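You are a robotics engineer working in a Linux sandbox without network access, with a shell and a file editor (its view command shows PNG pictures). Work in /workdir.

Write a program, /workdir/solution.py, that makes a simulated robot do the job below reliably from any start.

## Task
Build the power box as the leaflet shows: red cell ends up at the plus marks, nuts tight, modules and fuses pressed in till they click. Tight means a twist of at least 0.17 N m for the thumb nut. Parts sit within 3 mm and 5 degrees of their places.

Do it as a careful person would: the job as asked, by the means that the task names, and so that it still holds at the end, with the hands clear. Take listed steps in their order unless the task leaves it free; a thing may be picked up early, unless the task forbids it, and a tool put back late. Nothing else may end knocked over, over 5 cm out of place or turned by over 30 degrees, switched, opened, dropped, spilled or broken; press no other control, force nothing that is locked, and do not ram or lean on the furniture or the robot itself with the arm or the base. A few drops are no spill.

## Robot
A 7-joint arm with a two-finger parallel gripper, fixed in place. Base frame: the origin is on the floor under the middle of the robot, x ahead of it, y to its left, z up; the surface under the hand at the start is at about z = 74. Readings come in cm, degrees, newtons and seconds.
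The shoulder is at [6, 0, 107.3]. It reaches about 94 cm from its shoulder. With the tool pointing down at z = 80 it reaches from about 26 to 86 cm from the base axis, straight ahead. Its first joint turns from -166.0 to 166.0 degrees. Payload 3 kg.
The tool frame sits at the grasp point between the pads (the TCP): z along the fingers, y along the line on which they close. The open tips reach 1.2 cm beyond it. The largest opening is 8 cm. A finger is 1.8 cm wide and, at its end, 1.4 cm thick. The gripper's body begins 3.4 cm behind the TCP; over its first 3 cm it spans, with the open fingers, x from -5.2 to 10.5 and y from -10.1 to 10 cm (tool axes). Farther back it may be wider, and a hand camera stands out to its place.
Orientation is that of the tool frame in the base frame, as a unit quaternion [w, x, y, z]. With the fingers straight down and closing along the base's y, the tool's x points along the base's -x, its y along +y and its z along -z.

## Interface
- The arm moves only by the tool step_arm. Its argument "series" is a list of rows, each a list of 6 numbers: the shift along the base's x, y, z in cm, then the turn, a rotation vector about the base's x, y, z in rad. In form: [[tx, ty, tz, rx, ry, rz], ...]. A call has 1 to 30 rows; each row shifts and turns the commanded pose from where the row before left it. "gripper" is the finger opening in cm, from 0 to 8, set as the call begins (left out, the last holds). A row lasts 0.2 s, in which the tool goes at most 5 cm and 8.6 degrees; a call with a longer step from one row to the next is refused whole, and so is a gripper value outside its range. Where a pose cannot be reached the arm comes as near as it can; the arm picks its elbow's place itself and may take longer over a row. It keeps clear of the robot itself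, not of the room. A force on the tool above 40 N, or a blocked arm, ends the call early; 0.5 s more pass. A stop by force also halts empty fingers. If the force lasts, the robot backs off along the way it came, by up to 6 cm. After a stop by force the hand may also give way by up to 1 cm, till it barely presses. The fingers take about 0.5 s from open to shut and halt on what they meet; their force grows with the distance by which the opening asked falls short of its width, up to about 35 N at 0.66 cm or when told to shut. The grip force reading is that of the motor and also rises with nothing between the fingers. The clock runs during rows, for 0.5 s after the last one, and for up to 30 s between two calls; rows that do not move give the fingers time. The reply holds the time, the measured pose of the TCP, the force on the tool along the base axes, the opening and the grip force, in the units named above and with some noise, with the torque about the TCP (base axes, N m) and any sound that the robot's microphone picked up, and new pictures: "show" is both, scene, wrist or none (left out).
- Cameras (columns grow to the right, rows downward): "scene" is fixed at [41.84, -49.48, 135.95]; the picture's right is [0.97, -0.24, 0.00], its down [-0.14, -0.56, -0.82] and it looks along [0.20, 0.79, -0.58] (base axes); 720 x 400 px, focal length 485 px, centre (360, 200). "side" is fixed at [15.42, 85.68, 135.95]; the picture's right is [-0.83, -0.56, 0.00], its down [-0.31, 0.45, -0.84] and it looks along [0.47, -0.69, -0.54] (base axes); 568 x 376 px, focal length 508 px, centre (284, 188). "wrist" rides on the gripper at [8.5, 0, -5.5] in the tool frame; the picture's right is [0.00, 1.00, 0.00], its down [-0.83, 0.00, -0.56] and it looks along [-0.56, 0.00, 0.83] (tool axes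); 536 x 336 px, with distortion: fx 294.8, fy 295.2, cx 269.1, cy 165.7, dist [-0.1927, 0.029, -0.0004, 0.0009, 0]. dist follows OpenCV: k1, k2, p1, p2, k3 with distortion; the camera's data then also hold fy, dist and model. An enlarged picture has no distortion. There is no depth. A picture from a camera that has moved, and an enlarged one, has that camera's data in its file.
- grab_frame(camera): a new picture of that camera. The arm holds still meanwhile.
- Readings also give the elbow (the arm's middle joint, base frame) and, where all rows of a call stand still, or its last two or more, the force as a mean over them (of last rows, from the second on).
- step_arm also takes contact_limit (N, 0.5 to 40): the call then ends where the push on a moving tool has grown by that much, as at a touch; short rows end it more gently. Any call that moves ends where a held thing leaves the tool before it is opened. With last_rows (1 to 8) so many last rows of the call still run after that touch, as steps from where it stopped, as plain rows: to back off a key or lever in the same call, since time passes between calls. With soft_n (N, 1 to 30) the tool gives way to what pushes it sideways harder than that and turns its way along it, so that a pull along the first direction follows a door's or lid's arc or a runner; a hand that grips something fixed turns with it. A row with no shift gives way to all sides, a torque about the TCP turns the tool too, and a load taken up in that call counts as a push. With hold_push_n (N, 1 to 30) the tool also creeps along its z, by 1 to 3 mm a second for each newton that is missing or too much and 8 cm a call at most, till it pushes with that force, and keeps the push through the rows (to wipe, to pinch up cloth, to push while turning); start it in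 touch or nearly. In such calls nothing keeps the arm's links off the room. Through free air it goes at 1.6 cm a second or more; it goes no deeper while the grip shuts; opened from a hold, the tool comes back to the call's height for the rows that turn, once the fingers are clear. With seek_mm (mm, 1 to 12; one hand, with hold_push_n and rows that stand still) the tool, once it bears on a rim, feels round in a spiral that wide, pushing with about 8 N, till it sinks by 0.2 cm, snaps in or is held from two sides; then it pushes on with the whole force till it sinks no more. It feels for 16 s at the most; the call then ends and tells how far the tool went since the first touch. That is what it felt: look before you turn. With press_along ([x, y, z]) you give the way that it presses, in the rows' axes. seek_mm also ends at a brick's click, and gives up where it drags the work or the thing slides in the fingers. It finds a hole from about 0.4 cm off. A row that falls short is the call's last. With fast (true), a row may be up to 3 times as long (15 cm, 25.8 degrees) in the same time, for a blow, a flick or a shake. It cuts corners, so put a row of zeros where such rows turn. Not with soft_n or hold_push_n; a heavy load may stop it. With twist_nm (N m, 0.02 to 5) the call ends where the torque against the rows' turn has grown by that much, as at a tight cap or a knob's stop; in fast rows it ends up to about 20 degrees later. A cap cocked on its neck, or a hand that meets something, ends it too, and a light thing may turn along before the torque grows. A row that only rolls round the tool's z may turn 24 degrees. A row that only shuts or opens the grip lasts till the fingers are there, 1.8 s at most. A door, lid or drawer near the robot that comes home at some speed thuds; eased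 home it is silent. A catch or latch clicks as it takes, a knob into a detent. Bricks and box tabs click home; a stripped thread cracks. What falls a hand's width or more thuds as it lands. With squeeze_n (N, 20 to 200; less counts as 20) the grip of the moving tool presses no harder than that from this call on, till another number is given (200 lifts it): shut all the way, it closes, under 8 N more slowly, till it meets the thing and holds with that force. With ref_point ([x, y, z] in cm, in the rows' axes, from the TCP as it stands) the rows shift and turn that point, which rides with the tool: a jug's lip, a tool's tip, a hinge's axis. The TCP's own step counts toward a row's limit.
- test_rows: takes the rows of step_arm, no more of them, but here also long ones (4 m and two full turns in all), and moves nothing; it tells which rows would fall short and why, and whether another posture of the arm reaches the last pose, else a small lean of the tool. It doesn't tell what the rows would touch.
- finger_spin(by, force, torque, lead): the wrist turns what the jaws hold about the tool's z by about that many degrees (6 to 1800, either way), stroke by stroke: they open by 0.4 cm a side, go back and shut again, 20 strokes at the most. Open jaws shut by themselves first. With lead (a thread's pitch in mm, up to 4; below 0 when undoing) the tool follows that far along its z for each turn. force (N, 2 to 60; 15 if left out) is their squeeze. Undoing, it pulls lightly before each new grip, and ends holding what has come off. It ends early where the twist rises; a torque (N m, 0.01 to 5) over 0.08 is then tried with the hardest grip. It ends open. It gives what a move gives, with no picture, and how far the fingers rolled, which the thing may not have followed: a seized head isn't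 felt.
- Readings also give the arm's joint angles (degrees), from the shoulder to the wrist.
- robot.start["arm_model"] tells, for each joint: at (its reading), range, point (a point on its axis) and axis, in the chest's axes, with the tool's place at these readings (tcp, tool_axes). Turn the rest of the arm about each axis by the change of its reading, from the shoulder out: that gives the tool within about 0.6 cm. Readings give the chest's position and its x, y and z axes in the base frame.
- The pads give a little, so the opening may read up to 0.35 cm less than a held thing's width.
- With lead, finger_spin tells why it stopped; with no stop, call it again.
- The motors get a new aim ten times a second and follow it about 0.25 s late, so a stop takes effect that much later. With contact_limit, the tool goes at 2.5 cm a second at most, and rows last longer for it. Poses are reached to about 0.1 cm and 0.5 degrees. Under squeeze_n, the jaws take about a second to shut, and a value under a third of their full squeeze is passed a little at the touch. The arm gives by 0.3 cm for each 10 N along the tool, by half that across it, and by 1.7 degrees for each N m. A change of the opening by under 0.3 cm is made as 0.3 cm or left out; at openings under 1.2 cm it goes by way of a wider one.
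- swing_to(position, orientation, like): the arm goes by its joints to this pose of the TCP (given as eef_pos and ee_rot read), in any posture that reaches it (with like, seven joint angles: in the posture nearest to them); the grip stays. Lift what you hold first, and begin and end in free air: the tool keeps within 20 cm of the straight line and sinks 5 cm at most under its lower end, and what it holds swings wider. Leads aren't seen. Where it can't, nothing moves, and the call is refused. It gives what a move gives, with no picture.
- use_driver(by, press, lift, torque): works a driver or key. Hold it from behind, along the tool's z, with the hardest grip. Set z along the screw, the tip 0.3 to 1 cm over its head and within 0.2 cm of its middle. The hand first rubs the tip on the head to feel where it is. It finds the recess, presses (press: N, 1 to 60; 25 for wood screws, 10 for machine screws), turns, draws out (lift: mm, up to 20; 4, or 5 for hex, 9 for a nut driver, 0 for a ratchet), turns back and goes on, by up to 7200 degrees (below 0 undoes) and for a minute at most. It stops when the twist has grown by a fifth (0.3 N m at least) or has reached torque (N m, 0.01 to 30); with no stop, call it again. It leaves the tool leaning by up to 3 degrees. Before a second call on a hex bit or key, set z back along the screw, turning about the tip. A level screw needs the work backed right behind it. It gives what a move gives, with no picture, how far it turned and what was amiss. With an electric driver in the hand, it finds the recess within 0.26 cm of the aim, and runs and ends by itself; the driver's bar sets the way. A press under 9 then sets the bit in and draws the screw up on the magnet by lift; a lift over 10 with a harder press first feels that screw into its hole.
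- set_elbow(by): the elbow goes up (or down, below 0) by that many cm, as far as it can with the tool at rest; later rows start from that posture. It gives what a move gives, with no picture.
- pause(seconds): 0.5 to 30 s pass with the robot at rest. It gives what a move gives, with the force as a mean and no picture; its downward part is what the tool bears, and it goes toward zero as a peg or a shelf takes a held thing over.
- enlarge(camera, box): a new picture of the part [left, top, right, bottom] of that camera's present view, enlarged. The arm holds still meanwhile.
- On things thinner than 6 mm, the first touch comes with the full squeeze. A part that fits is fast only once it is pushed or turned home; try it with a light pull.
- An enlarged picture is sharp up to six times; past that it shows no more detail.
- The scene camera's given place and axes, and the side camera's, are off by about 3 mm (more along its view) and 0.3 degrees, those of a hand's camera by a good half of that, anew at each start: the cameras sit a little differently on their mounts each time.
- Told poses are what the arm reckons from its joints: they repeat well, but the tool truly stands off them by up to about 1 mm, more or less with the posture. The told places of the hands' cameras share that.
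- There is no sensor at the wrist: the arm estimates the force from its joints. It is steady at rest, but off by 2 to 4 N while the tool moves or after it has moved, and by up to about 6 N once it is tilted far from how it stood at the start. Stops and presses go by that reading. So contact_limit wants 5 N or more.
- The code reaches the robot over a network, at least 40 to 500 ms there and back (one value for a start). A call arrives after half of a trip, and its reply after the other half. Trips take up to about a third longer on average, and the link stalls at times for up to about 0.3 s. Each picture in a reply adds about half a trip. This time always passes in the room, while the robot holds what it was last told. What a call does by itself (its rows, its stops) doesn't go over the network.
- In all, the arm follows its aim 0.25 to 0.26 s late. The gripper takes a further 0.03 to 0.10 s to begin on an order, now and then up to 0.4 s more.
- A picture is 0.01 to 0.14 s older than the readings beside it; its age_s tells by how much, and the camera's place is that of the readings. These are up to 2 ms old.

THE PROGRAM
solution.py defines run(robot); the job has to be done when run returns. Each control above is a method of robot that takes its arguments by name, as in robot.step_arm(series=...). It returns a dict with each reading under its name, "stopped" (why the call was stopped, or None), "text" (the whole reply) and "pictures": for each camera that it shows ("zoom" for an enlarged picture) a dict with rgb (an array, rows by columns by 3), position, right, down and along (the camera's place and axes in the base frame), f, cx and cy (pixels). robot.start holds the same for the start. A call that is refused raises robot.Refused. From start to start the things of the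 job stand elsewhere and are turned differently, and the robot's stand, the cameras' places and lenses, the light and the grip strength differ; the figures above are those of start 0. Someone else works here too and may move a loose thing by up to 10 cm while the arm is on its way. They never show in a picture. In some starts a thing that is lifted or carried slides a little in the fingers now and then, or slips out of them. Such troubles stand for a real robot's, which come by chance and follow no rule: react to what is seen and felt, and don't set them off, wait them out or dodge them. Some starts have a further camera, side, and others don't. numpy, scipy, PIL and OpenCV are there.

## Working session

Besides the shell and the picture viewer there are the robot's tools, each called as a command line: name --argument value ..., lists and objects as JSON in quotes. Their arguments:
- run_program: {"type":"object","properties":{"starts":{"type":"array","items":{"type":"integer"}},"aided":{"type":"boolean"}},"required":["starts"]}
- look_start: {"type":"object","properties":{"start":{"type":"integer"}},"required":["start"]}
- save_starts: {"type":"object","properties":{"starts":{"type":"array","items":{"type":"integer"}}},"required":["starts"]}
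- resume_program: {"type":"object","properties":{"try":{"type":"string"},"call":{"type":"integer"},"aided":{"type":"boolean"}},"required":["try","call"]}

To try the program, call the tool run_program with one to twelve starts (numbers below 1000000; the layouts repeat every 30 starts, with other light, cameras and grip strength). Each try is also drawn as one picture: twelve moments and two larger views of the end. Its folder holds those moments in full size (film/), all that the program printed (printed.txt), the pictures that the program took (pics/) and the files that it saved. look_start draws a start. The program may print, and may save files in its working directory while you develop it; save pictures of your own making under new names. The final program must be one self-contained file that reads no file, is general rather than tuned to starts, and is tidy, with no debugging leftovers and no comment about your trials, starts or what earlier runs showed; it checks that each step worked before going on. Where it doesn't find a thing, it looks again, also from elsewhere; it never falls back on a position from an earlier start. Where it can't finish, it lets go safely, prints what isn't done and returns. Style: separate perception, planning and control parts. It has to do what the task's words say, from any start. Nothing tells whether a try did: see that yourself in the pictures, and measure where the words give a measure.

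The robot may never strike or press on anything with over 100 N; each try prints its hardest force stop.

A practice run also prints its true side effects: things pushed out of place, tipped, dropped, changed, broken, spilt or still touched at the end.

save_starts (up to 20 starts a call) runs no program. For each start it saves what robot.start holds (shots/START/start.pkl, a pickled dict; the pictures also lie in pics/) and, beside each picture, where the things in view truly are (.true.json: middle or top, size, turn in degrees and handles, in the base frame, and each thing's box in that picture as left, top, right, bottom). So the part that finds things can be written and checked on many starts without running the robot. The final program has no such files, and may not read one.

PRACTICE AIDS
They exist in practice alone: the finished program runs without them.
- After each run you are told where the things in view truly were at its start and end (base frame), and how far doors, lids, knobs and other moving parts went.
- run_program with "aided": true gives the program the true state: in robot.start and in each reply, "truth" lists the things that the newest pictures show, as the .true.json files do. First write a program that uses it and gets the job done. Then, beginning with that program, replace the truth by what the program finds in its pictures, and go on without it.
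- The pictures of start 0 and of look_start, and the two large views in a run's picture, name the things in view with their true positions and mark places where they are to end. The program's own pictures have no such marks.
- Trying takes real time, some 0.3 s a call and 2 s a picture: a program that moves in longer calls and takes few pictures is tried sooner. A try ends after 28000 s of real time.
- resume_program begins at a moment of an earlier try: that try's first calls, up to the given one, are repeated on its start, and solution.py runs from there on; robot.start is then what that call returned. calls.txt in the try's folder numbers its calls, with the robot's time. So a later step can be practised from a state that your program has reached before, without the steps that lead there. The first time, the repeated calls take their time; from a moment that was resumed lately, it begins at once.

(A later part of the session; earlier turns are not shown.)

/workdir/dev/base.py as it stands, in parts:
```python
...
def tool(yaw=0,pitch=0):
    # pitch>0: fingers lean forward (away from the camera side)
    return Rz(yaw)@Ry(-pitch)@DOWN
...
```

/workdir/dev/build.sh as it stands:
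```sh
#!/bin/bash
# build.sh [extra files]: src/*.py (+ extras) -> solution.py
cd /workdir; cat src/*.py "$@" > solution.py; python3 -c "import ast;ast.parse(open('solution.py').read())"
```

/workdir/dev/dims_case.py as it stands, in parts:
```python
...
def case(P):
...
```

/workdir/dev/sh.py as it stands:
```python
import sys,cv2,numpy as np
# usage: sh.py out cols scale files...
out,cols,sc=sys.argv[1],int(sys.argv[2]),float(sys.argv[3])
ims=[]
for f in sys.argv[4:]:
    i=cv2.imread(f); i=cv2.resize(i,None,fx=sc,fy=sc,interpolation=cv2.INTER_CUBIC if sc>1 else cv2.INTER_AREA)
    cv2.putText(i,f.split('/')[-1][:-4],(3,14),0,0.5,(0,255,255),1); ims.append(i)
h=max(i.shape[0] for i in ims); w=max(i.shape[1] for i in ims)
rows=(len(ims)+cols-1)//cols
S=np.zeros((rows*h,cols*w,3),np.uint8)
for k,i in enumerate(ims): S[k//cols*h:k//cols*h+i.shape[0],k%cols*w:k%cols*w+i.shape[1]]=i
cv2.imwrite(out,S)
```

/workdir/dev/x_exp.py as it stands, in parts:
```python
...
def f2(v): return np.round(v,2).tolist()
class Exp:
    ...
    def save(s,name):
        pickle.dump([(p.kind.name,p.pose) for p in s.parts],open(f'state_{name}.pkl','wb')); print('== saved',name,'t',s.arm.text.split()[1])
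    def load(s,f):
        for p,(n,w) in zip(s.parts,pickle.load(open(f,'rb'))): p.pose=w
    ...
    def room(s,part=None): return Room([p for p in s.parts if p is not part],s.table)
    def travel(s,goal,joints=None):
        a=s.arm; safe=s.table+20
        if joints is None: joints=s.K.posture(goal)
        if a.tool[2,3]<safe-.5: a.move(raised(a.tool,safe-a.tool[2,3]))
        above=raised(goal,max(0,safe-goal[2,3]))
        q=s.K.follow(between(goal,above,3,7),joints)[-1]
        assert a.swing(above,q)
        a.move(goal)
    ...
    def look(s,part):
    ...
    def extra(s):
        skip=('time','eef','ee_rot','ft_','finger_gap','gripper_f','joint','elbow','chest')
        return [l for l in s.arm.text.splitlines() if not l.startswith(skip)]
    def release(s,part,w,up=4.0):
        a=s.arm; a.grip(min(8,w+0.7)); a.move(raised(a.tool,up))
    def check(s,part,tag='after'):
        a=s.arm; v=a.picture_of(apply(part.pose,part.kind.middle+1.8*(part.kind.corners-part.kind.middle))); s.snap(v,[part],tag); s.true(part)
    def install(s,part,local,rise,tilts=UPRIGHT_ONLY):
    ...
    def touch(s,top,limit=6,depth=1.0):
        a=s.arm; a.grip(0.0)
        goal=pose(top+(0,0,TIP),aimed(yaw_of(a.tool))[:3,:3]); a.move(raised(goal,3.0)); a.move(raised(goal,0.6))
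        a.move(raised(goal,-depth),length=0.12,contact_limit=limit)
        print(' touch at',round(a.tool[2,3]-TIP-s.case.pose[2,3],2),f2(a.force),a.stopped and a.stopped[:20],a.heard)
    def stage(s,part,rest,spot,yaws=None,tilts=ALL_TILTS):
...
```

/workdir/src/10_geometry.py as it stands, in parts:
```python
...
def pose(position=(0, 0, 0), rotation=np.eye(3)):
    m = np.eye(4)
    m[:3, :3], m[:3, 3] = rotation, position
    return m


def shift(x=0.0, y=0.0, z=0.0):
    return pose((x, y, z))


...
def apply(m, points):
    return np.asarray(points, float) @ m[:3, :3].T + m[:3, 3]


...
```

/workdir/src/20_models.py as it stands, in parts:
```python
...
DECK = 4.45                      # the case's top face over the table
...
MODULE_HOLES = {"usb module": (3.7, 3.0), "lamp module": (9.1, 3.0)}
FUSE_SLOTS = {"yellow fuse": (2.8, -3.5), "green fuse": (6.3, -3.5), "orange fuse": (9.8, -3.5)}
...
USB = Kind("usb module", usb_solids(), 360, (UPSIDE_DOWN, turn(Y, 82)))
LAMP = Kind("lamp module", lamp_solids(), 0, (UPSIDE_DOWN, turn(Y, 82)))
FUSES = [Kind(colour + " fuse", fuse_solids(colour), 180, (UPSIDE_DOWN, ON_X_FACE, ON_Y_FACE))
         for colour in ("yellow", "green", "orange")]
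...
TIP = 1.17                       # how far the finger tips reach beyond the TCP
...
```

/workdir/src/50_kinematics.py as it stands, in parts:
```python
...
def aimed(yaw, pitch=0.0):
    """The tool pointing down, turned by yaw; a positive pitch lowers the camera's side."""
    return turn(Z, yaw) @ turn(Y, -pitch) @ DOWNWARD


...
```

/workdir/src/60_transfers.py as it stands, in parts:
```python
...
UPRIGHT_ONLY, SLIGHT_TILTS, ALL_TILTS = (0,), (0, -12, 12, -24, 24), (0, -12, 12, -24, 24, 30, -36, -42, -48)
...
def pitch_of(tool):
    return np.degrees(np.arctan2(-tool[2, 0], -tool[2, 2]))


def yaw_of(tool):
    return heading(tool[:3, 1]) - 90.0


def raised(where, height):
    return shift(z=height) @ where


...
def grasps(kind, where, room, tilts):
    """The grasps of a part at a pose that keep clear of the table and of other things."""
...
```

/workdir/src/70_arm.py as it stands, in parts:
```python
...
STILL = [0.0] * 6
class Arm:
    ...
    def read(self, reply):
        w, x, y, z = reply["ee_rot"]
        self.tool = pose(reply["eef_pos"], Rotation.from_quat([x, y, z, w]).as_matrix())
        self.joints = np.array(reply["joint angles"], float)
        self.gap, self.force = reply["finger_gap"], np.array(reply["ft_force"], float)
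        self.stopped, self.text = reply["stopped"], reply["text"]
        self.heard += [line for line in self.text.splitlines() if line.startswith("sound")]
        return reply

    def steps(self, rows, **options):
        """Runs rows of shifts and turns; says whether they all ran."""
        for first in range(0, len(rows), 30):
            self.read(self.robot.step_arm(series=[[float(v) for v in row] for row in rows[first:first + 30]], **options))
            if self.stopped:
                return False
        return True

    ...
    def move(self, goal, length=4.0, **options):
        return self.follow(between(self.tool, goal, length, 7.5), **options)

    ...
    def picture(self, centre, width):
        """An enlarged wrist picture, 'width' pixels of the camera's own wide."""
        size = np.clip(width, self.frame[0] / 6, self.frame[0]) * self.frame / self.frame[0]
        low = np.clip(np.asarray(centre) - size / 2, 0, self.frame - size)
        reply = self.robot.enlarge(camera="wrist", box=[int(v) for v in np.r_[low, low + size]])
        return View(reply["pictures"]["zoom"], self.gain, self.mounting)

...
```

View /workdir/view/a.png

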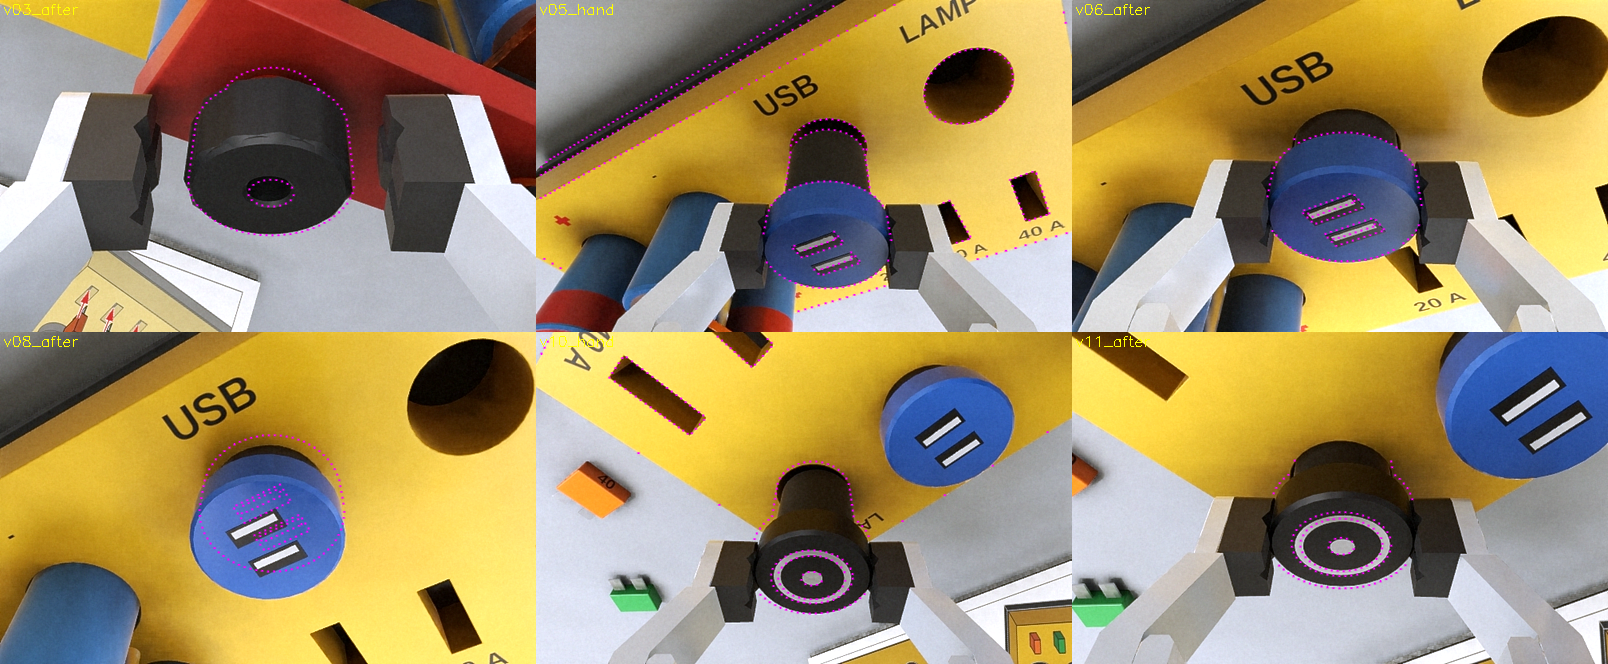

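```bash
cd /workdir && cat > dev/x_1.py <<'E'
def run(robot):
    e=Exp(robot); a=e.arm
    e.load('/workdir/runs/019_start0/state_f.pkl')
    def ex(): return [l[:90] for l in e.extra() if not l.startswith(('mean','torque'))]
    c=[p for p in e.parts if p.kind is LAMP][0]; x,y=MODULE_HOLES[LAMP.name]
    e.touch(apply(e.case.pose,(x,y,6.65)),depth=1,limit=6)
    for i in range(10):
        a.steps([[0,0,-0.1,0,0,0]]*2+[STILL]*2); print(' press',round(a.tool[2,3]-TIP-e.case.pose[2,3],2),f2(a.force),ex())
        if a.stopped: break
    a.move(raised(a.tool,4)); e.check(c)
    c=[p for p in e.parts if p.kind is USB][0]; x,y=MODULE_HOLES[USB.name]
    e.touch(apply(e.case.pose,(x,y,6.65)),depth=1,limit=6)
    a.steps([STILL]*15,hold_push_n=28); print(' press',round(a.tool[2,3]-TIP-e.case.pose[2,3],2),f2(a.force),e.extra())
    a.move(raised(a.tool,4)); e.check(c)
E
dev/build.sh dev/x_t0.py dev/x_exp.py dev/x_1.py
```

```text
(no output)
```

resume_program --try "019_start0" --call 310 --aided true

```text
start 0: the program ran to its end; ended at 756 s after 23 calls; force stops 1, the hardest at 66 N; side effects: none; picture: runs/020_start0/film.png
truly, at the start (base frame, cm): power box case middle [65.7, 19.0, 79.8], turned -82.0 degrees; battery cell middle [62.2, 41.0, 77.5], turned 30.0 degrees; battery cell middle [70.8, 37.7, 75.6], turned -121.0 degrees; battery cell middle [66.1, 51.3, 75.6], turned -97.0 degrees; battery cell middle [73.3, 44.7, 77.5], turned 29.0 degrees; copper link middle [69.1, 56.4, 74.6], turned 90.0 degrees; copper link middle [50.7, 42.0, 74.6], turned 27.0 degrees; clamp plate middle [50.3, 11.5, 74.5], turned 15.0 degrees; thumb nut middle [50.6, 33.8, 74.8], turned 94.0 degrees; thumb nut middle [51.4, 22.8, 74.8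], turned -38.0 degrees; yellow fuse middle [56.0, -5.2, 76.1], turned -103.0 degrees; green fuse middle [72.7, -8.0, 74.4], turned 147.0 degrees; orange fuse middle [65.3, -2.1, 74.4], turned -91.0 degrees; usb module middle [80.7, -4.1, 76.0], turned 99.0 degrees; lamp module middle [81.9, 8.4, 76.0], turned -37.0 degrees; fuse holder middle [56.0, -5.2, 75.1], turned -103.0 degrees
truly, at the end (base frame, cm): power box case middle [65.6, 19.0, 79.8], turned -81.0 degrees; battery cell middle [62.1, 27.2, 79.0], turned 20.0 degrees; battery cell middle [66.6, 27.8, 79.0], turned -25.0 degrees; battery cell middle [62.8, 21.7, 79.0], turned -38.0 degrees; battery cell middle [67.5, 22.3, 79.0], turned 98.0 degrees; copper link middle [64.4, 27.5, 83.1], turned 99.0 degrees; copper link middle [65.1, 22.0, 83.1], turned -82.0 degrees; clamp plate middle [64.7, 24.8, 84.3], turned 98.0 degrees; thumb nut middle [64.3, 27.5, 85.6], turned -43.0 degrees; thumb nut middle [65.2, 22.0, 85.6], turned -28.0 degrees; yellow fuse middle [56.0, -5.2, 76.1], turned -103.0 degrees; green fuse middle [72.7, -8.0, 74.4], turned 147.0 degrees; orange fuse middle [65.3, -2.1, 74.4], turned -91.0 degrees; usb module middle [68.8, 15.8, 79.4], turned -75.0 degrees; lamp module middle [69.9, 10.5, 77.5], turned -51.0 degrees; fuse holder middle [56.0, -5.2, 75.1], turned -103.0 degrees
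 touch at 6.71 [2.2, 0.0, 2.3] stopped in row 9: th []
 press 6.71 [1.0, -0.3, 5.8] []
 press 6.7 [-0.6, -0.6, 9.8] []
 press 6.67 [-2.2, -0.8, 13.3] []
 press 6.62 [-3.4, -1.2, 16.2] []
 press 6.53 [-5.4, -2.2, 19.7] []
 press 6.45 [-5.8, -2.2, 21.4] []
 press 5.84 [-5.3, -1.0, 12.4] []
 press 5.66 [-5.1, -0.1, 14.0] ['heard: snap']
 press 5.54 [-6.8, 0.4, 15.3] []
 press 5.53 [-10.9, 0.0, 19.9] []
   true-est (tool axes) [-0.02, -0.05, -0.12] tilt 0 z [75.5, 79.5] yaw -51.0
 touch at 7.97 [0.3, 0.1, 1.1] stopped in row 3: th []
 press 7.96 [-11.6, -2.9, 28.6] ['mean force: [-10.38, -2.3, 25.83]', 'torque: [-0.04, 0.37, 0.08]', 'stops so far: 1, the hardest at 66 N']
   true-est (tool axes) [0.15, -0.23, -2.0] tilt 54 z [76.5, 82.3] yaw -75.0
```

```bash
cd /workdir && ls runs/020_start0 runs/020_start0/film; tail -12 runs/020_start0/calls.txt | cut -c1-200; python3 dev/sh.py view/a.png 2 1 runs/020_start0/v*.png
```

```text
runs/020_start0:
calls.txt
film
film.png
pics
pics.pkl
printed.txt
solution.py
v01_after.png
v02_after.png

runs/020_start0/film:
00_454s.png
01_538s.png
02_538s.png
03_598s.png
04_641s.png
05_641s.png
06_678s.png
07_678s.png
08_714s.png
09_755s.png
10_755s.png
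11_756s.png
322 743.6 s step_arm
323 745.0 s step_arm
324 746.4 s step_arm
325 747.2 s step_arm
326 747.3 s enlarge
327 748.4 s step_arm
328 749.4 s step_arm
329 750.4 s step_arm
330 751.6 s step_arm
331 755.2 s step_arm
332 756.0 s step_arm
333 756.1 s enlarge
```

View /workdir/view/a.png

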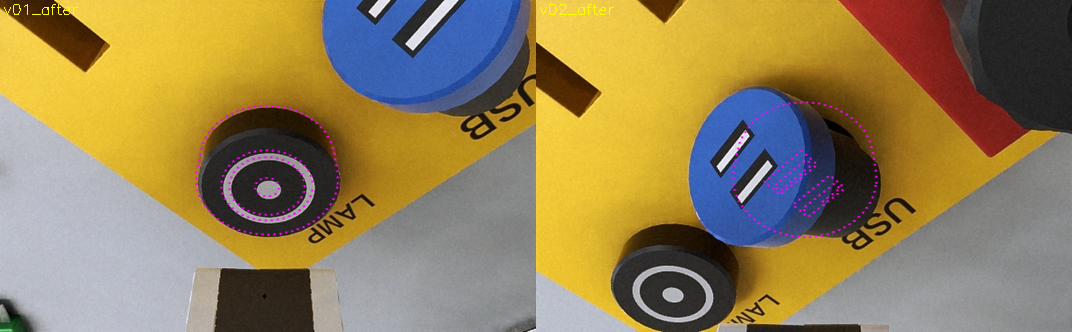

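View /workdir/runs/020_start0/film.png

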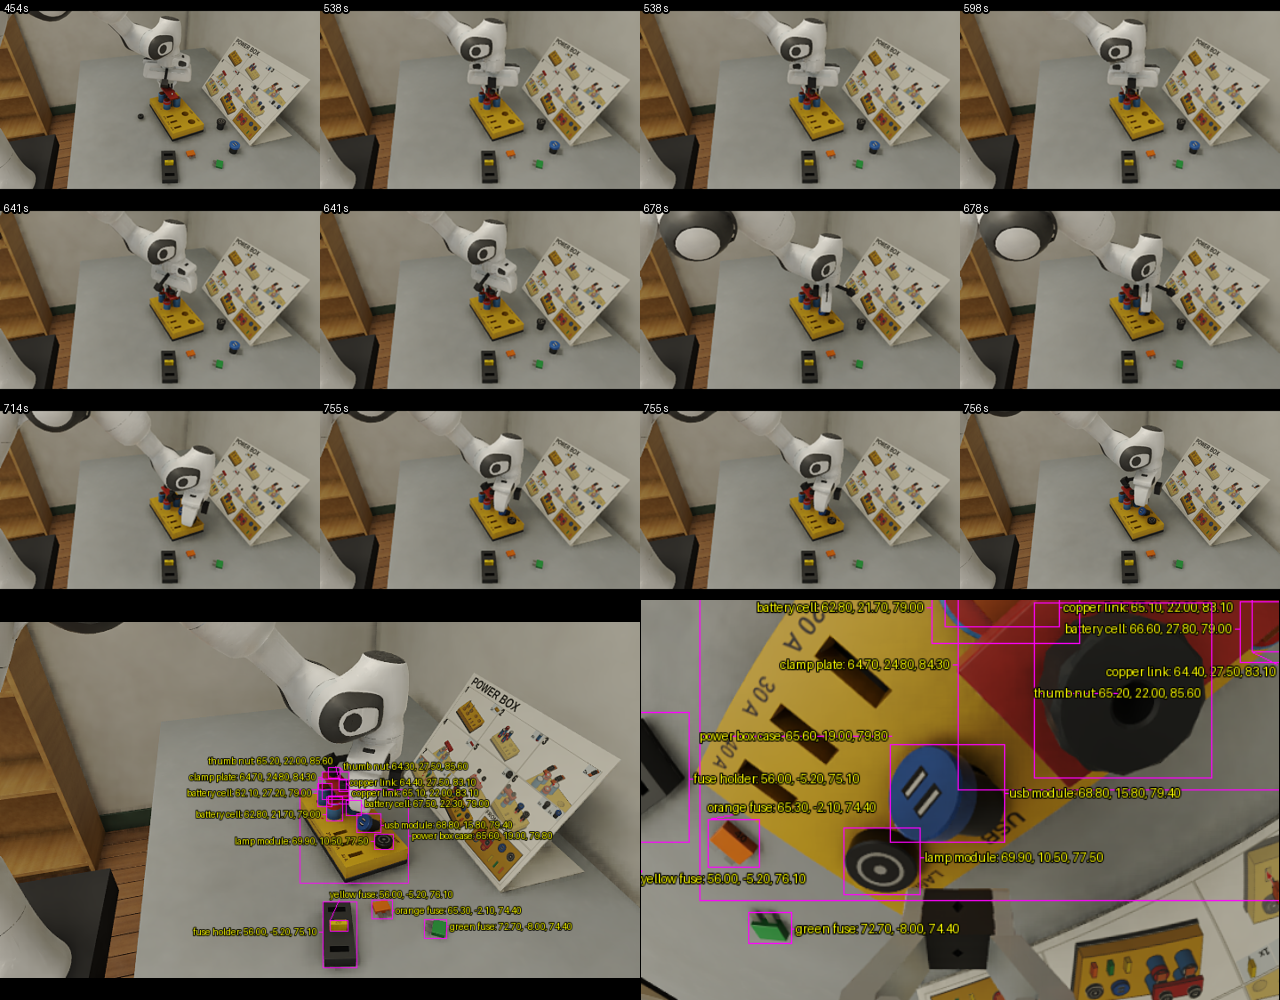

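```bash
cd /workdir && python3 - <<'E'
import pickle
for r in ('019','020'):
  for i,(p,g,T) in enumerate(pickle.load(open(f'runs/{r}_start0/pics.pkl','rb'))):
    print(r,i,[round(x,1) for x in p['position']],[(t['name'][:4],t['centre'],t['tilt'],t['foot_top_z']) for t in T if 'module' in t['name'] and t['centre'][2]>77])
E
cat runs/020_start0/printed.txt | tail -5
```

```text
019 0 [np.float64(43.0), np.float64(21.9), np.float64(86.9)] []
019 1 [np.float64(56.7), np.float64(20.9), np.float64(93.0)] []
019 2 [np.float64(58.4), np.float64(16.8), np.float64(91.8)] []
019 3 [np.float64(72.8), np.float64(-1.0), np.float64(89.4)] []
019 4 [np.float64(76.9), np.float64(12.8), np.float64(88.2)] [('usb ', [69.0, 15.9, 80.8], 0, [78.8, 82.8])]
019 5 [np.float64(76.9), np.float64(12.9), np.float64(86.1)] [('usb ', [69.1, 15.9, 78.6], 1, [76.6, 80.7])]
019 6 [np.float64(76.9), np.float64(12.9), np.float64(89.8)] [('usb ', [69.1, 15.9, 78.6], 1, [76.6, 80.7])]
019 7 [np.float64(77.0), np.float64(12.9), np.float64(91.2)] [('usb ', [69.1, 15.8, 78.6], 1, [76.5, 80.6])]
019 8 [np.float64(74.0), np.float64(11.5), np.float64(89.3)] [('usb ', [69.1, 15.8, 78.6], 1, [76.5, 80.6])]
019 9 [np.float64(63.0), np.float64(15.7), np.float64(88.2)] [('usb ', [69.1, 15.8, 78.6], 1, [76.5, 80.6]), ('lamp', [70.0, 10.5, 80.5], 5, [78.3, 82.7])]
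019 10 [np.float64(63.4), np.float64(15.5), np.float64(86.6)] [('usb ', [69.1, 15.8, 78.6], 1, [76.5, 80.6]), ('lamp', [70.0, 10.5, 78.6], 2, [76.5, 80.7])]
019 11 [np.float64(63.4), np.float64(15.5), np.float64(90.6)] [('usb ', [69.1, 15.8, 78.6], 1, [76.5, 80.6]), ('lamp', [70.0, 10.5, 78.6], 2, [76.5, 80.7])]
019 12 [np.float64(63.1), np.float64(15.7), np.float64(91.1)] [('usb ', [69.1, 15.8, 78.6], 1, [76.5, 80.6]), ('lamp', [70.0, 10.5, 78.6], 2, [76.5, 80.7])]
020 0 [np.float64(63.1), np.float64(15.6), np.float64(89.3)] [('usb ', [68.7, 15.8, 79.4], 53, [76.5, 82.3]), ('lamp', [69.9, 10.5, 77.5], 0, [75.5, 79.5])]
020 1 [np.float64(62.3), np.float64(20.9), np.float64(91.1)] [('usb ', [68.8, 15.8, 79.4], 54, [76.5, 82.3]), ('lamp', [69.9, 10.5, 77.5], 0, [75.5, 79.5])]
 press 5.53 [-10.9, 0.0, 19.9] []
   true-est (tool axes) [-0.02, -0.05, -0.12] tilt 0 z [75.5, 79.5] yaw -51.0
 touch at 7.97 [0.3, 0.1, 1.1] stopped in row 3: th []
 press 7.96 [-11.6, -2.9, 28.6] ['mean force: [-10.38, -2.3, 25.83]', 'torque: [-0.04, 0.37, 0.08]', 'stops so far: 1, the hardest at 66 N']
   true-est (tool axes) [0.15, -0.23, -2.0] tilt 54 z [76.5, 82.3] yaw -75.0
```

```bash
cd /workdir && cat > dev/x_1.py <<'E'
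def run(robot):
    e=Exp(robot); a=e.arm
    e.load('/workdir/runs/019_start0/state_f.pkl')
    def ex():
        x=[l[:90] for l in e.extra() if not l.startswith(('mean','torque'))]
        a.picture((268,168),536)
        return x,[(t['centre'],t['tilt']) for t in e.truth if 'usb' in t['name']]
    c=[p for p in e.parts if p.kind is LAMP][0]; x,y=MODULE_HOLES[LAMP.name]
    print(ex())
    e.touch(apply(e.case.pose,(x,y,6.65)),depth=1,limit=6); print(ex())
    for i in range(10):
        a.steps([[0,0,-0.1,0,0,0]]*2+[STILL]*2); print(' press',round(a.tool[2,3]-TIP-e.case.pose[2,3],2),f2(a.force),ex())
        if a.stopped: break
    a.move(raised(a.tool,4)); print(ex(),a.text)
E
dev/build.sh dev/x_t0.py dev/x_exp.py dev/x_1.py
```

```text
(no output)
```

resume_program --try "019_start0" --call 310 --aided true

```text
start 0: the program ran to its end; ended at 749 s after 28 calls; force stops 0; side effects: none; picture: runs/021_start0/film.png
truly, at the start (base frame, cm): power box case middle [65.7, 19.0, 79.8], turned -82.0 degrees; battery cell middle [62.2, 41.0, 77.5], turned 30.0 degrees; battery cell middle [70.8, 37.7, 75.6], turned -121.0 degrees; battery cell middle [66.1, 51.3, 75.6], turned -97.0 degrees; battery cell middle [73.3, 44.7, 77.5], turned 29.0 degrees; copper link middle [69.1, 56.4, 74.6], turned 90.0 degrees; copper link middle [50.7, 42.0, 74.6], turned 27.0 degrees; clamp plate middle [50.3, 11.5, 74.5], turned 15.0 degrees; thumb nut middle [50.6, 33.8, 74.8], turned 94.0 degrees; thumb nut middle [51.4, 22.8, 74.8], turned -38.0 degrees; yellow fuse middle [56.0, -5.2, 76.1], turned -103.0 degrees; green fuse middle [72.7, -8.0, 74.4], turned 147.0 degrees; orange fuse middle [65.3, -2.1, 74.4], turned -91.0 degrees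; usb module middle [80.7, -4.1, 76.0], turned 99.0 degrees; lamp module middle [81.9, 8.4, 76.0], turned -37.0 degrees; fuse holder middle [56.0, -5.2, 75.1], turned -103.0 degrees
truly, at the end (base frame, cm): power box case middle [65.6, 19.0, 79.8], turned -81.0 degrees; battery cell middle [62.1, 27.2, 79.0], turned 20.0 degrees; battery cell middle [66.6, 27.8, 79.0], turned -25.0 degrees; battery cell middle [62.8, 21.7, 79.0], turned -38.0 degrees; battery cell middle [67.5, 22.3, 79.0], turned 98.0 degrees; copper link middle [64.4, 27.5, 83.1], turned 99.0 degrees; copper link middle [65.1, 22.0, 83.1], turned -82.0 degrees; clamp plate middle [64.7, 24.8, 84.3], turned 98.0 degrees; thumb nut middle [64.3, 27.5, 85.6], turned -43.0 degrees; thumb nut middle [65.1, 22.0, 85.6], turned -28.0 degrees; yellow fuse middle [56.0, -5.2, 76.1], turned -103.0 degrees; green fuse middle [72.7, -8.0, 74.4], turned 147.0 degrees; orange fuse middle [65.3, -2.1, 74.4], turned -91.0 degrees; usb module middle [68.8, 15.8, 79.4], turned -75.0 degrees; lamp module middle [69.9, 10.5, 77.5], turned -51.0 degrees; fuse holder middle [56.0, -5.2, 75.1], turned -103.0 degrees
(['1.99 times; it has an f, cx and cy of its own'], [([68.7, 15.8, 79.4], 54)])
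 touch at 6.74 [1.8, -0.5, 2.1] stopped in row 8: th []
(['stopped in row 8: the force on the tool changed by as much as was asked; the commanded pos'], [([68.7, 15.8, 79.4], 54)])
 press 6.73 [0.5, -0.7, 5.3] ([], [([68.7, 15.8, 79.4], 54)])
 press 6.73 [-1.2, -1.1, 9.3] ([], [([68.7, 15.8, 79.4], 54)])
 press 6.69 [-2.9, -1.1, 13.1] ([], [([68.7, 15.8, 79.4], 54)])
 press 6.6 [-3.6, -0.8, 16.0] ([], [([68.7, 15.8, 79.4], 54)])
 press 6.51 [-7.9, -1.3, 20.3] ([], [([68.7, 15.8, 79.4], 54)])
 press 6.48 [-9.3, -0.8, 22.5] ([], [([68.7, 15.8, 79.4], 54)])
 press 5.83 [-6.0, 1.9, 13.9] ([], [([68.7, 15.8, 79.4], 54)])
 press 5.62 [-6.2, 2.1, 14.0] (['heard: snap'], [([68.7, 15.8, 79.4], 53)])
 press 5.57 [-8.9, 1.7, 16.3] ([], [([68.7, 15.8, 79.4], 53)])
 press 5.55 [-10.6, 1.4, 19.5] ([], [([68.8, 15.8, 79.4], 53)])
([], [([68.8, 15.8, 79.4], 53)]) time: 749.0
eef_pos: [69.91, 10.51, 83.72]
ee_rot: [0.0, 0.312, 0.95, -0.001]
ft_force: [0.5, -0.6, -1.0]
torque: [0.14, -0.07, -0.04]
finger_gap: 0.0
gripper_force: 27.0
joint angles: [11.8, 35.0, -2.7, 104.8, 2.3, 40.3, 44.3]
elbow: [30.42, 4.7, 128.39]
joints allow a turn about the tool's z of: [100.0, -280.0]
chest position: [0.01, -0.01, 107.3]
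chest axes: [[1.0, 0.0, -0.0001], [0.0, 1.0, 0.0], [0.0001, 0.0, 1.0]]
```

```bash
cd /workdir
sed -i 's/line.startswith("sound")/line.startswith("heard")/' src/70_arm.py
cat > dev/x_1.py <<'E'
def run(robot):
    e=Exp(robot); a=e.arm
    def ex(): return [l[:40] for l in e.extra() if not l.startswith(('mean','torque'))]
    def press(c,x,y):
        e.touch(apply(e.case.pose,(x,y,7.0)),depth=2,limit=6)
        f0=a.force
        for i in range(10):
            f=a.force-f0
            a.steps([[f[0]*.008,f[1]*.008,-0.12,0,0,0]]*2+[STILL]*2); print(' press',round(a.tool[2,3]-TIP-e.case.pose[2,3],2),f2(a.force),ex())
            if a.stopped or a.force[2]>28: break
        c.pose=e.case.pose@shift(x,y,a.tool[2,3]-TIP-e.case.pose[2,3]-3.4)
        a.move(raised(a.tool,4)); e.check(c)
    c=[p for p in e.parts if p.kind is FUSES[0]][0]; x,y=FUSE_SLOTS[c.kind.name]
    h,g,tr=e.install(c,shift(x,y,DECK-1.7),2.2); e.check(c)
    e.release(c,tr.grasp.width); e.check(c); press(c,x,y)
    e.save('g')
    c=[p for p in e.parts if p.kind is FUSES[1]][0]; x,y=FUSE_SLOTS[c.kind.name]
    e.look(c)
    h,g,tr=e.install(c,shift(x,y,DECK-1.55),2.0); e.check(c)
    e.release(c,tr.grasp.width); e.check(c)
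    e.travel(pose(apply(e.case.pose,(x,y,12)),aimed(-82)[:3,:3])); press(c,x,y)
E
dev/build.sh dev/x_t0.py dev/x_exp.py dev/x_1.py
```

```text
(no output)
```

run_program --starts '[0]' --aided true

```text
start 0: the program crashed; ended at 51 s after 42 calls; force stops 0; side effects: none; picture: runs/022_start0/film.png
truly, at the start (base frame, cm): power box case middle [65.7, 19.0, 79.8], turned -82.0 degrees; battery cell middle [62.2, 41.0, 77.5], turned 30.0 degrees; battery cell middle [70.8, 37.7, 75.6], turned -121.0 degrees; battery cell middle [66.1, 51.3, 75.6], turned -97.0 degrees; battery cell middle [73.3, 44.7, 77.5], turned 29.0 degrees; copper link middle [69.1, 56.4, 74.6], turned 90.0 degrees; copper link middle [50.7, 42.0, 74.6], turned 27.0 degrees; clamp plate middle [50.3, 11.5, 74.5], turned 15.0 degrees; thumb nut middle [50.6, 33.8, 74.8], turned 94.0 degrees; thumb nut middle [51.4, 22.8, 74.8], turned -38.0 degrees; yellow fuse middle [56.0, -5.2, 76.1], turned -103.0 degrees; green fuse middle [72.7, -8.0, 74.4], turned 147.0 degrees; orange fuse middle [65.3, -2.1, 74.4], turned -91.0 degrees; usb module middle [80.7, -4.1, 76.0], turned 99.0 degrees; lamp module middle [81.9, 8.4, 76.0], turned -37.0 degrees; fuse holder middle [56.0, -5.2, 75.1], turned -103.0 degrees
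truly, at the end (base frame, cm): power box case middle [65.7, 19.0, 79.8], turned -82.0 degrees; battery cell middle [62.2, 41.0, 77.5], turned 30.0 degrees; battery cell middle [70.8, 37.7, 75.6], turned -121.0 degrees; battery cell middle [66.1, 51.3, 75.6], turned -97.0 degrees; battery cell middle [73.3, 44.7, 77.5], turned 29.0 degrees; copper link middle [69.1, 56.4, 74.6], turned 90.0 degrees; copper link middle [50.7, 42.0, 74.6], turned 27.0 degrees; clamp plate middle [50.3, 11.5, 74.5], turned 15.0 degrees; thumb nut middle [50.6, 33.8, 74.8], turned 94.0 degrees; thumb nut middle [51.4, 22.8, 74.8], turned -38.0 degrees; yellow fuse middle [62.6, 15.7, 78.2], turned -81.0 degrees; green fuse middle [72.7, -8.0, 74.4], turned 147.0 degrees; orange fuse middle [65.3, -2.1, 74.4], turned -91.0 degrees; usb module middle [80.7, -4.1, 76.0], turned 99.0 degrees; lamp module middle [81.9, 8.4, 76.0], turned -37.0 degrees; fuse holder middle [56.0, -5.2, 75.1], turned -103.0 degrees
 pick yellow fuse yaw -13 pitch 0 open 2.9 -> yaw 8 0
 fit yellow fuse [-0.07, 0.04, 0.01] 0.5 sup 0.8
 at grasp [-0.07, -0.02, -0.01] [0.3, -1.1, 0.9] None
 gap 0.81 [-0.3, -0.6, -1.7] [-0.04, -0.02, 0.02]
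 carried [0.03, 0.06, 0.06] 0.81 None [0.7, -1.1, -0.4] []
   true-est (tool axes) [-0.13, -0.04, -0.0] tilt 1 z [79.0, 82.4] yaw -82.0
 inhand [-0.02, -0.03, 0.01] [0.18, -1.39, -0.14] sup 0.97
 fit case [-0.03, 0.02, -0.03] -0.0 sup 0.78
 hover err [0.03, 0.04, 0.1] [2.3, 0.8, -1.9]
 down [-0.08, 0.01, 1.17] [0.8, -2.3, 2.1] stopped in row 7: th rel [2.78, -3.59, 3.92] []
 again [-0.07, 0.02, 0.33] [-5.3, -0.4, 8.2] None rel [2.77, -3.58, 3.08] ['torque: [0.0, -0.09, 0.11]']
   true-est (tool axes) [-0.08, -0.08, -0.06] tilt 2 z [77.0, 80.5] yaw -82.0
   true-est (tool axes) [-0.08, -0.08, -0.06] tilt 1 z [77.0, 80.5] yaw -81.0
 touch at 6.49 [0.8, -1.2, 0.9] stopped in row 13: t []
 press 6.48 [-0.6, -1.6, 5.2] []
 press 6.43 [-2.1, -2.9, 9.0] []
 press 6.39 [-3.6, -2.8, 11.7] []
 press 6.33 [-2.8, -3.4, 15.4] []
 press 5.9 [-0.3, -1.7, 12.1] ['heard: snap']
 press 5.89 [-1.0, -1.0, 16.0] []
 press 5.88 [-2.5, -1.5, 20.1] []
 press 5.86 [-4.9, -2.1, 26.6] []
 press 5.86 [-4.2, -2.8, 30.2] []
   true-est (tool axes) [-0.0, -0.06, -0.07] tilt 0 z [76.5, 79.9] yaw -81.0
== saved g t 45.8
 dirs [0.1, 0.38, 0.6, 0.38]
 fit green fuse [-0.01, -0.0, 0.01] -0.0 sup 0.59
Traceback (most recent call last):
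  File "solution.py", line 1123, in run
    h,g,tr=e.install(c,shift(x,y,DECK-1.55),2.0); e.check(c)
           ~~~~~~~~~^^^^^^^^^^^^^^^^^^^^^^^^^^^^
  File "solution.py", line 1081, in install
    loc=inverse(s.case.pose)@tr.target
                             ^^^^^^^^^
AttributeError: 'NoneType' object has no attribute 'target'
```

```bash
cd /workdir && cut -c1-200 runs/022_start0/printed.txt | head -26;  python3 dev/sh.py view/a.png 3 1 runs/022_start0/v*.png
```

```text
 pick yellow fuse yaw -13 pitch 0 open 2.9 -> yaw 8 0
 fit yellow fuse [-0.07, 0.04, 0.01] 0.5 sup 0.8
 at grasp [-0.07, -0.02, -0.01] [0.3, -1.1, 0.9] None
 gap 0.81 [-0.3, -0.6, -1.7] [-0.04, -0.02, 0.02]
 carried [0.03, 0.06, 0.06] 0.81 None [0.7, -1.1, -0.4] []
   true-est (tool axes) [-0.13, -0.04, -0.0] tilt 1 z [79.0, 82.4] yaw -82.0
 inhand [-0.02, -0.03, 0.01] [0.18, -1.39, -0.14] sup 0.97
 fit case [-0.03, 0.02, -0.03] -0.0 sup 0.78
 hover err [0.03, 0.04, 0.1] [2.3, 0.8, -1.9]
 down [-0.08, 0.01, 1.17] [0.8, -2.3, 2.1] stopped in row 7: th rel [2.78, -3.59, 3.92] []
 again [-0.07, 0.02, 0.33] [-5.3, -0.4, 8.2] None rel [2.77, -3.58, 3.08] ['torque: [0.0, -0.09, 0.11]']
   true-est (tool axes) [-0.08, -0.08, -0.06] tilt 2 z [77.0, 80.5] yaw -82.0
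   true-est (tool axes) [-0.08, -0.08, -0.06] tilt 1 z [77.0, 80.5] yaw -81.0
 touch at 6.49 [0.8, -1.2, 0.9] stopped in row 13: t []
 press 6.48 [-0.6, -1.6, 5.2] []
 press 6.43 [-2.1, -2.9, 9.0] []
 press 6.39 [-3.6, -2.8, 11.7] []
 press 6.33 [-2.8, -3.4, 15.4] []
 press 5.9 [-0.3, -1.7, 12.1] ['heard: snap']
 press 5.89 [-1.0, -1.0, 16.0] []
 press 5.88 [-2.5, -1.5, 20.1] []
 press 5.86 [-4.9, -2.1, 26.6] []
 press 5.86 [-4.2, -2.8, 30.2] []
   true-est (tool axes) [-0.0, -0.06, -0.07] tilt 0 z [76.5, 79.9] yaw -81.0
== saved g t 45.8
 dirs [0.1, 0.38, 0.6, 0.38]
```

View /workdir/view/a.png

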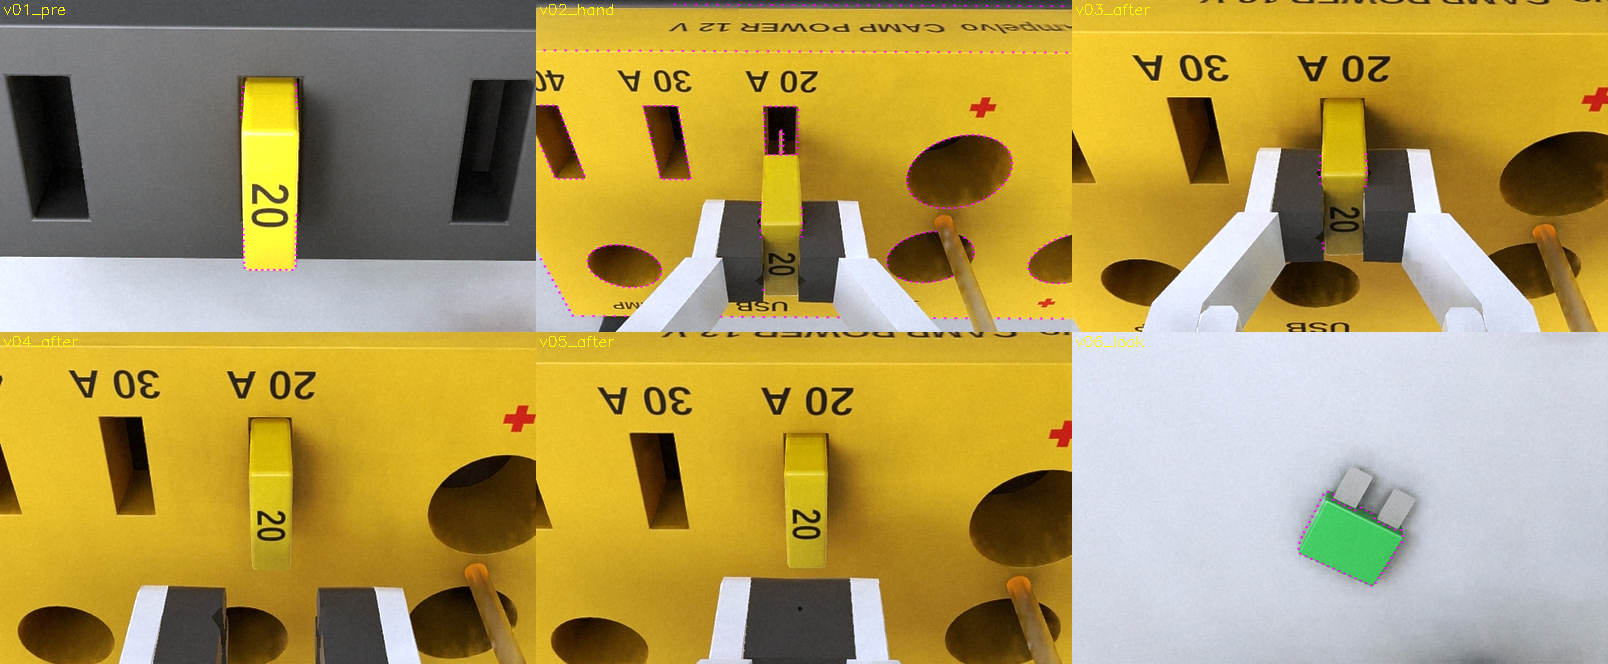

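```bash
cd /workdir
cat > dev/x_1.py <<'E'
def run(robot):
    e=Exp(robot); a=e.arm; e.load('/workdir/runs/022_start0/state_g.pkl')
    c=[p for p in e.parts if p.kind is FUSES[1]][0]; x,y=FUSE_SLOTS[c.kind.name]
    e.look(c); print(f2(c.pose[:3,2]),f2(c.pose[:3,3]),round(yaw_of(a.tool)))
    print([(round(yaw_of(g.tool)),round(pitch_of(g.tool)),round(g.cost,1)) for g in grasps(c.kind,c.pose,e.room(c),ALL_TILTS)])
    e.stage(c,c.kind.rests[0],(62,-20))
    a.read(robot.pause(seconds=3)); e.check(c)
E
dev/build.sh dev/x_t0.py dev/x_exp.py dev/x_1.py
```

```text
(no output)
```

resume_program --try "022_start0" --call 38 --aided true

```text
start 0: the program crashed; ended at 50 s after 4 calls; force stops 0; side effects: none; picture: runs/023_start0/film.png
truly, at the start (base frame, cm): power box case middle [65.7, 19.0, 79.8], turned -82.0 degrees; battery cell middle [62.2, 41.0, 77.5], turned 30.0 degrees; battery cell middle [70.8, 37.7, 75.6], turned -121.0 degrees; battery cell middle [66.1, 51.3, 75.6], turned -97.0 degrees; battery cell middle [73.3, 44.7, 77.5], turned 29.0 degrees; copper link middle [69.1, 56.4, 74.6], turned 90.0 degrees; copper link middle [50.7, 42.0, 74.6], turned 27.0 degrees; clamp plate middle [50.3, 11.5, 74.5], turned 15.0 degrees; thumb nut middle [50.6, 33.8, 74.8], turned 94.0 degrees; thumb nut middle [51.4, 22.8, 74.8], turned -38.0 degrees; yellow fuse middle [56.0, -5.2, 76.1], turned -103.0 degrees; green fuse middle [72.7, -8.0, 74.4], turned 147.0 degrees; orange fuse middle [65.3, -2.1, 74.4], turned -91.0 degrees; usb module middle [80.7, -4.1, 76.0], turned 99.0 degrees; lamp module middle [81.9, 8.4, 76.0], turned -37.0 degrees; fuse holder middle [56.0, -5.2, 75.1], turned -103.0 degrees
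truly, at the end (base frame, cm): power box case middle [65.7, 19.0, 79.8], turned -82.0 degrees; battery cell middle [62.2, 41.0, 77.5], turned 30.0 degrees; battery cell middle [70.8, 37.7, 75.6], turned -121.0 degrees; battery cell middle [66.1, 51.3, 75.6], turned -97.0 degrees; battery cell middle [73.3, 44.7, 77.5], turned 29.0 degrees; copper link middle [69.1, 56.4, 74.6], turned 90.0 degrees; copper link middle [50.7, 42.0, 74.6], turned 27.0 degrees; clamp plate middle [50.3, 11.5, 74.5], turned 15.0 degrees; thumb nut middle [50.6, 33.8, 74.8], turned 94.0 degrees; thumb nut middle [51.4, 22.8, 74.8], turned -38.0 degrees; yellow fuse middle [62.6, 15.7, 78.2], turned -81.0 degrees; green fuse middle [72.7, -8.0, 74.4], turned 147.0 degrees; orange fuse middle [65.3, -2.1, 74.4], turned -91.0 degrees; usb module middle [80.7, -4.1, 76.0], turned 99.0 degrees; lamp module middle [81.9, 8.4, 76.0], turned -37.0 degrees; fuse holder middle [56.0, -5.2, 75.1], turned -103.0 degrees
 dirs [0.1, 0.39, 0.66, 0.37]
 fit green fuse [-0.0, 0.0, 0.01] -0.1 sup 0.66
[0.84, -0.54, 0.0] [71.14, -6.98, 74.47] -6
[(-33, 0, np.float64(4.4)), (-33, 12, np.float64(2.4)), (-33, 24, np.float64(2.4)), (-213, 0, np.float64(4.4)), (-213, -12, np.float64(2.4)), (-213, -24, np.float64(2.4)), (-213, -36, np.float64(2.4)), (-213, -42, np.float64(2.3)), (-213, -48, np.float64(4.3))]
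Traceback (most recent call last):
  File "solution.py", line 1110, in run
    e.stage(c,c.kind.rests[0],(62,-20))
    ~~~~~~~^^^^^^^^^^^^^^^^^^^^^^^^^^^^
  File "solution.py", line 1094, in stage
    s.pick(part,tr)
    ~~~~~~^^^^^^^^^
  File "solution.py", line 1023, in pick
    a=s.arm; g=tr.grasp
               ^^^^^^^^
AttributeError: 'NoneType' object has no attribute 'grasp'
```

```bash
cd /workdir && python3 dev/sh.py view/a.png 3 1 runs/023_start0/v*.png
```

```text
(no output)
```

View /workdir/view/a.png

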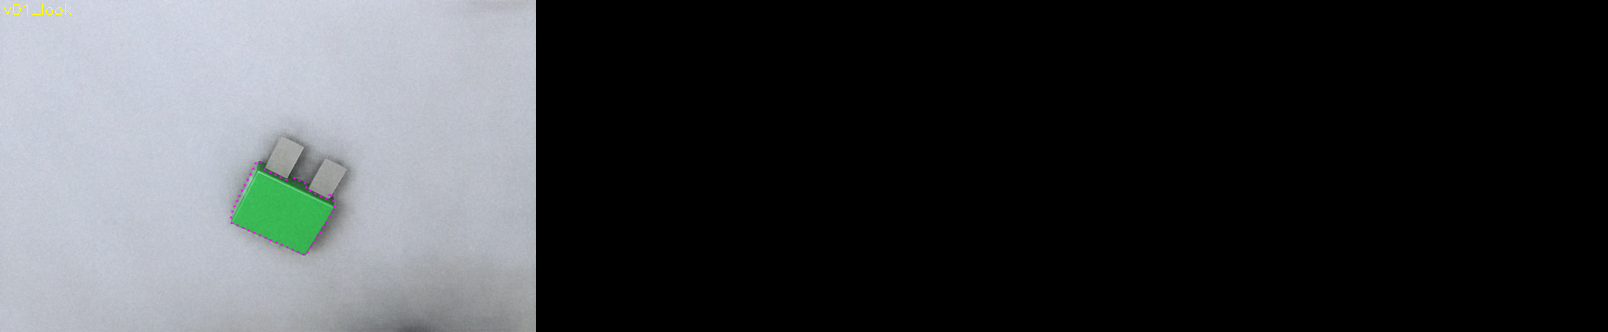

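```bash
cd /workdir && cat > dev/x_1.py <<'E'
def run(robot):
    e=Exp(robot); a=e.arm; e.load('/workdir/runs/022_start0/state_g.pkl')
    c=[p for p in e.parts if p.kind is FUSES[1]][0]; x,y=FUSE_SLOTS[c.kind.name]
    e.look(c)
    e.stage(c,c.kind.rests[2],(64,-20),[-90,-105],SLIGHT_TILTS); e.look(c); e.save('h')
    e.stage(c,c.kind.rests[0],(64,-22))
    a.read(robot.pause(seconds=3)); e.check(c)
E
dev/build.sh dev/x_t0.py dev/x_exp.py dev/x_1.py
```

```text
(no output)
```

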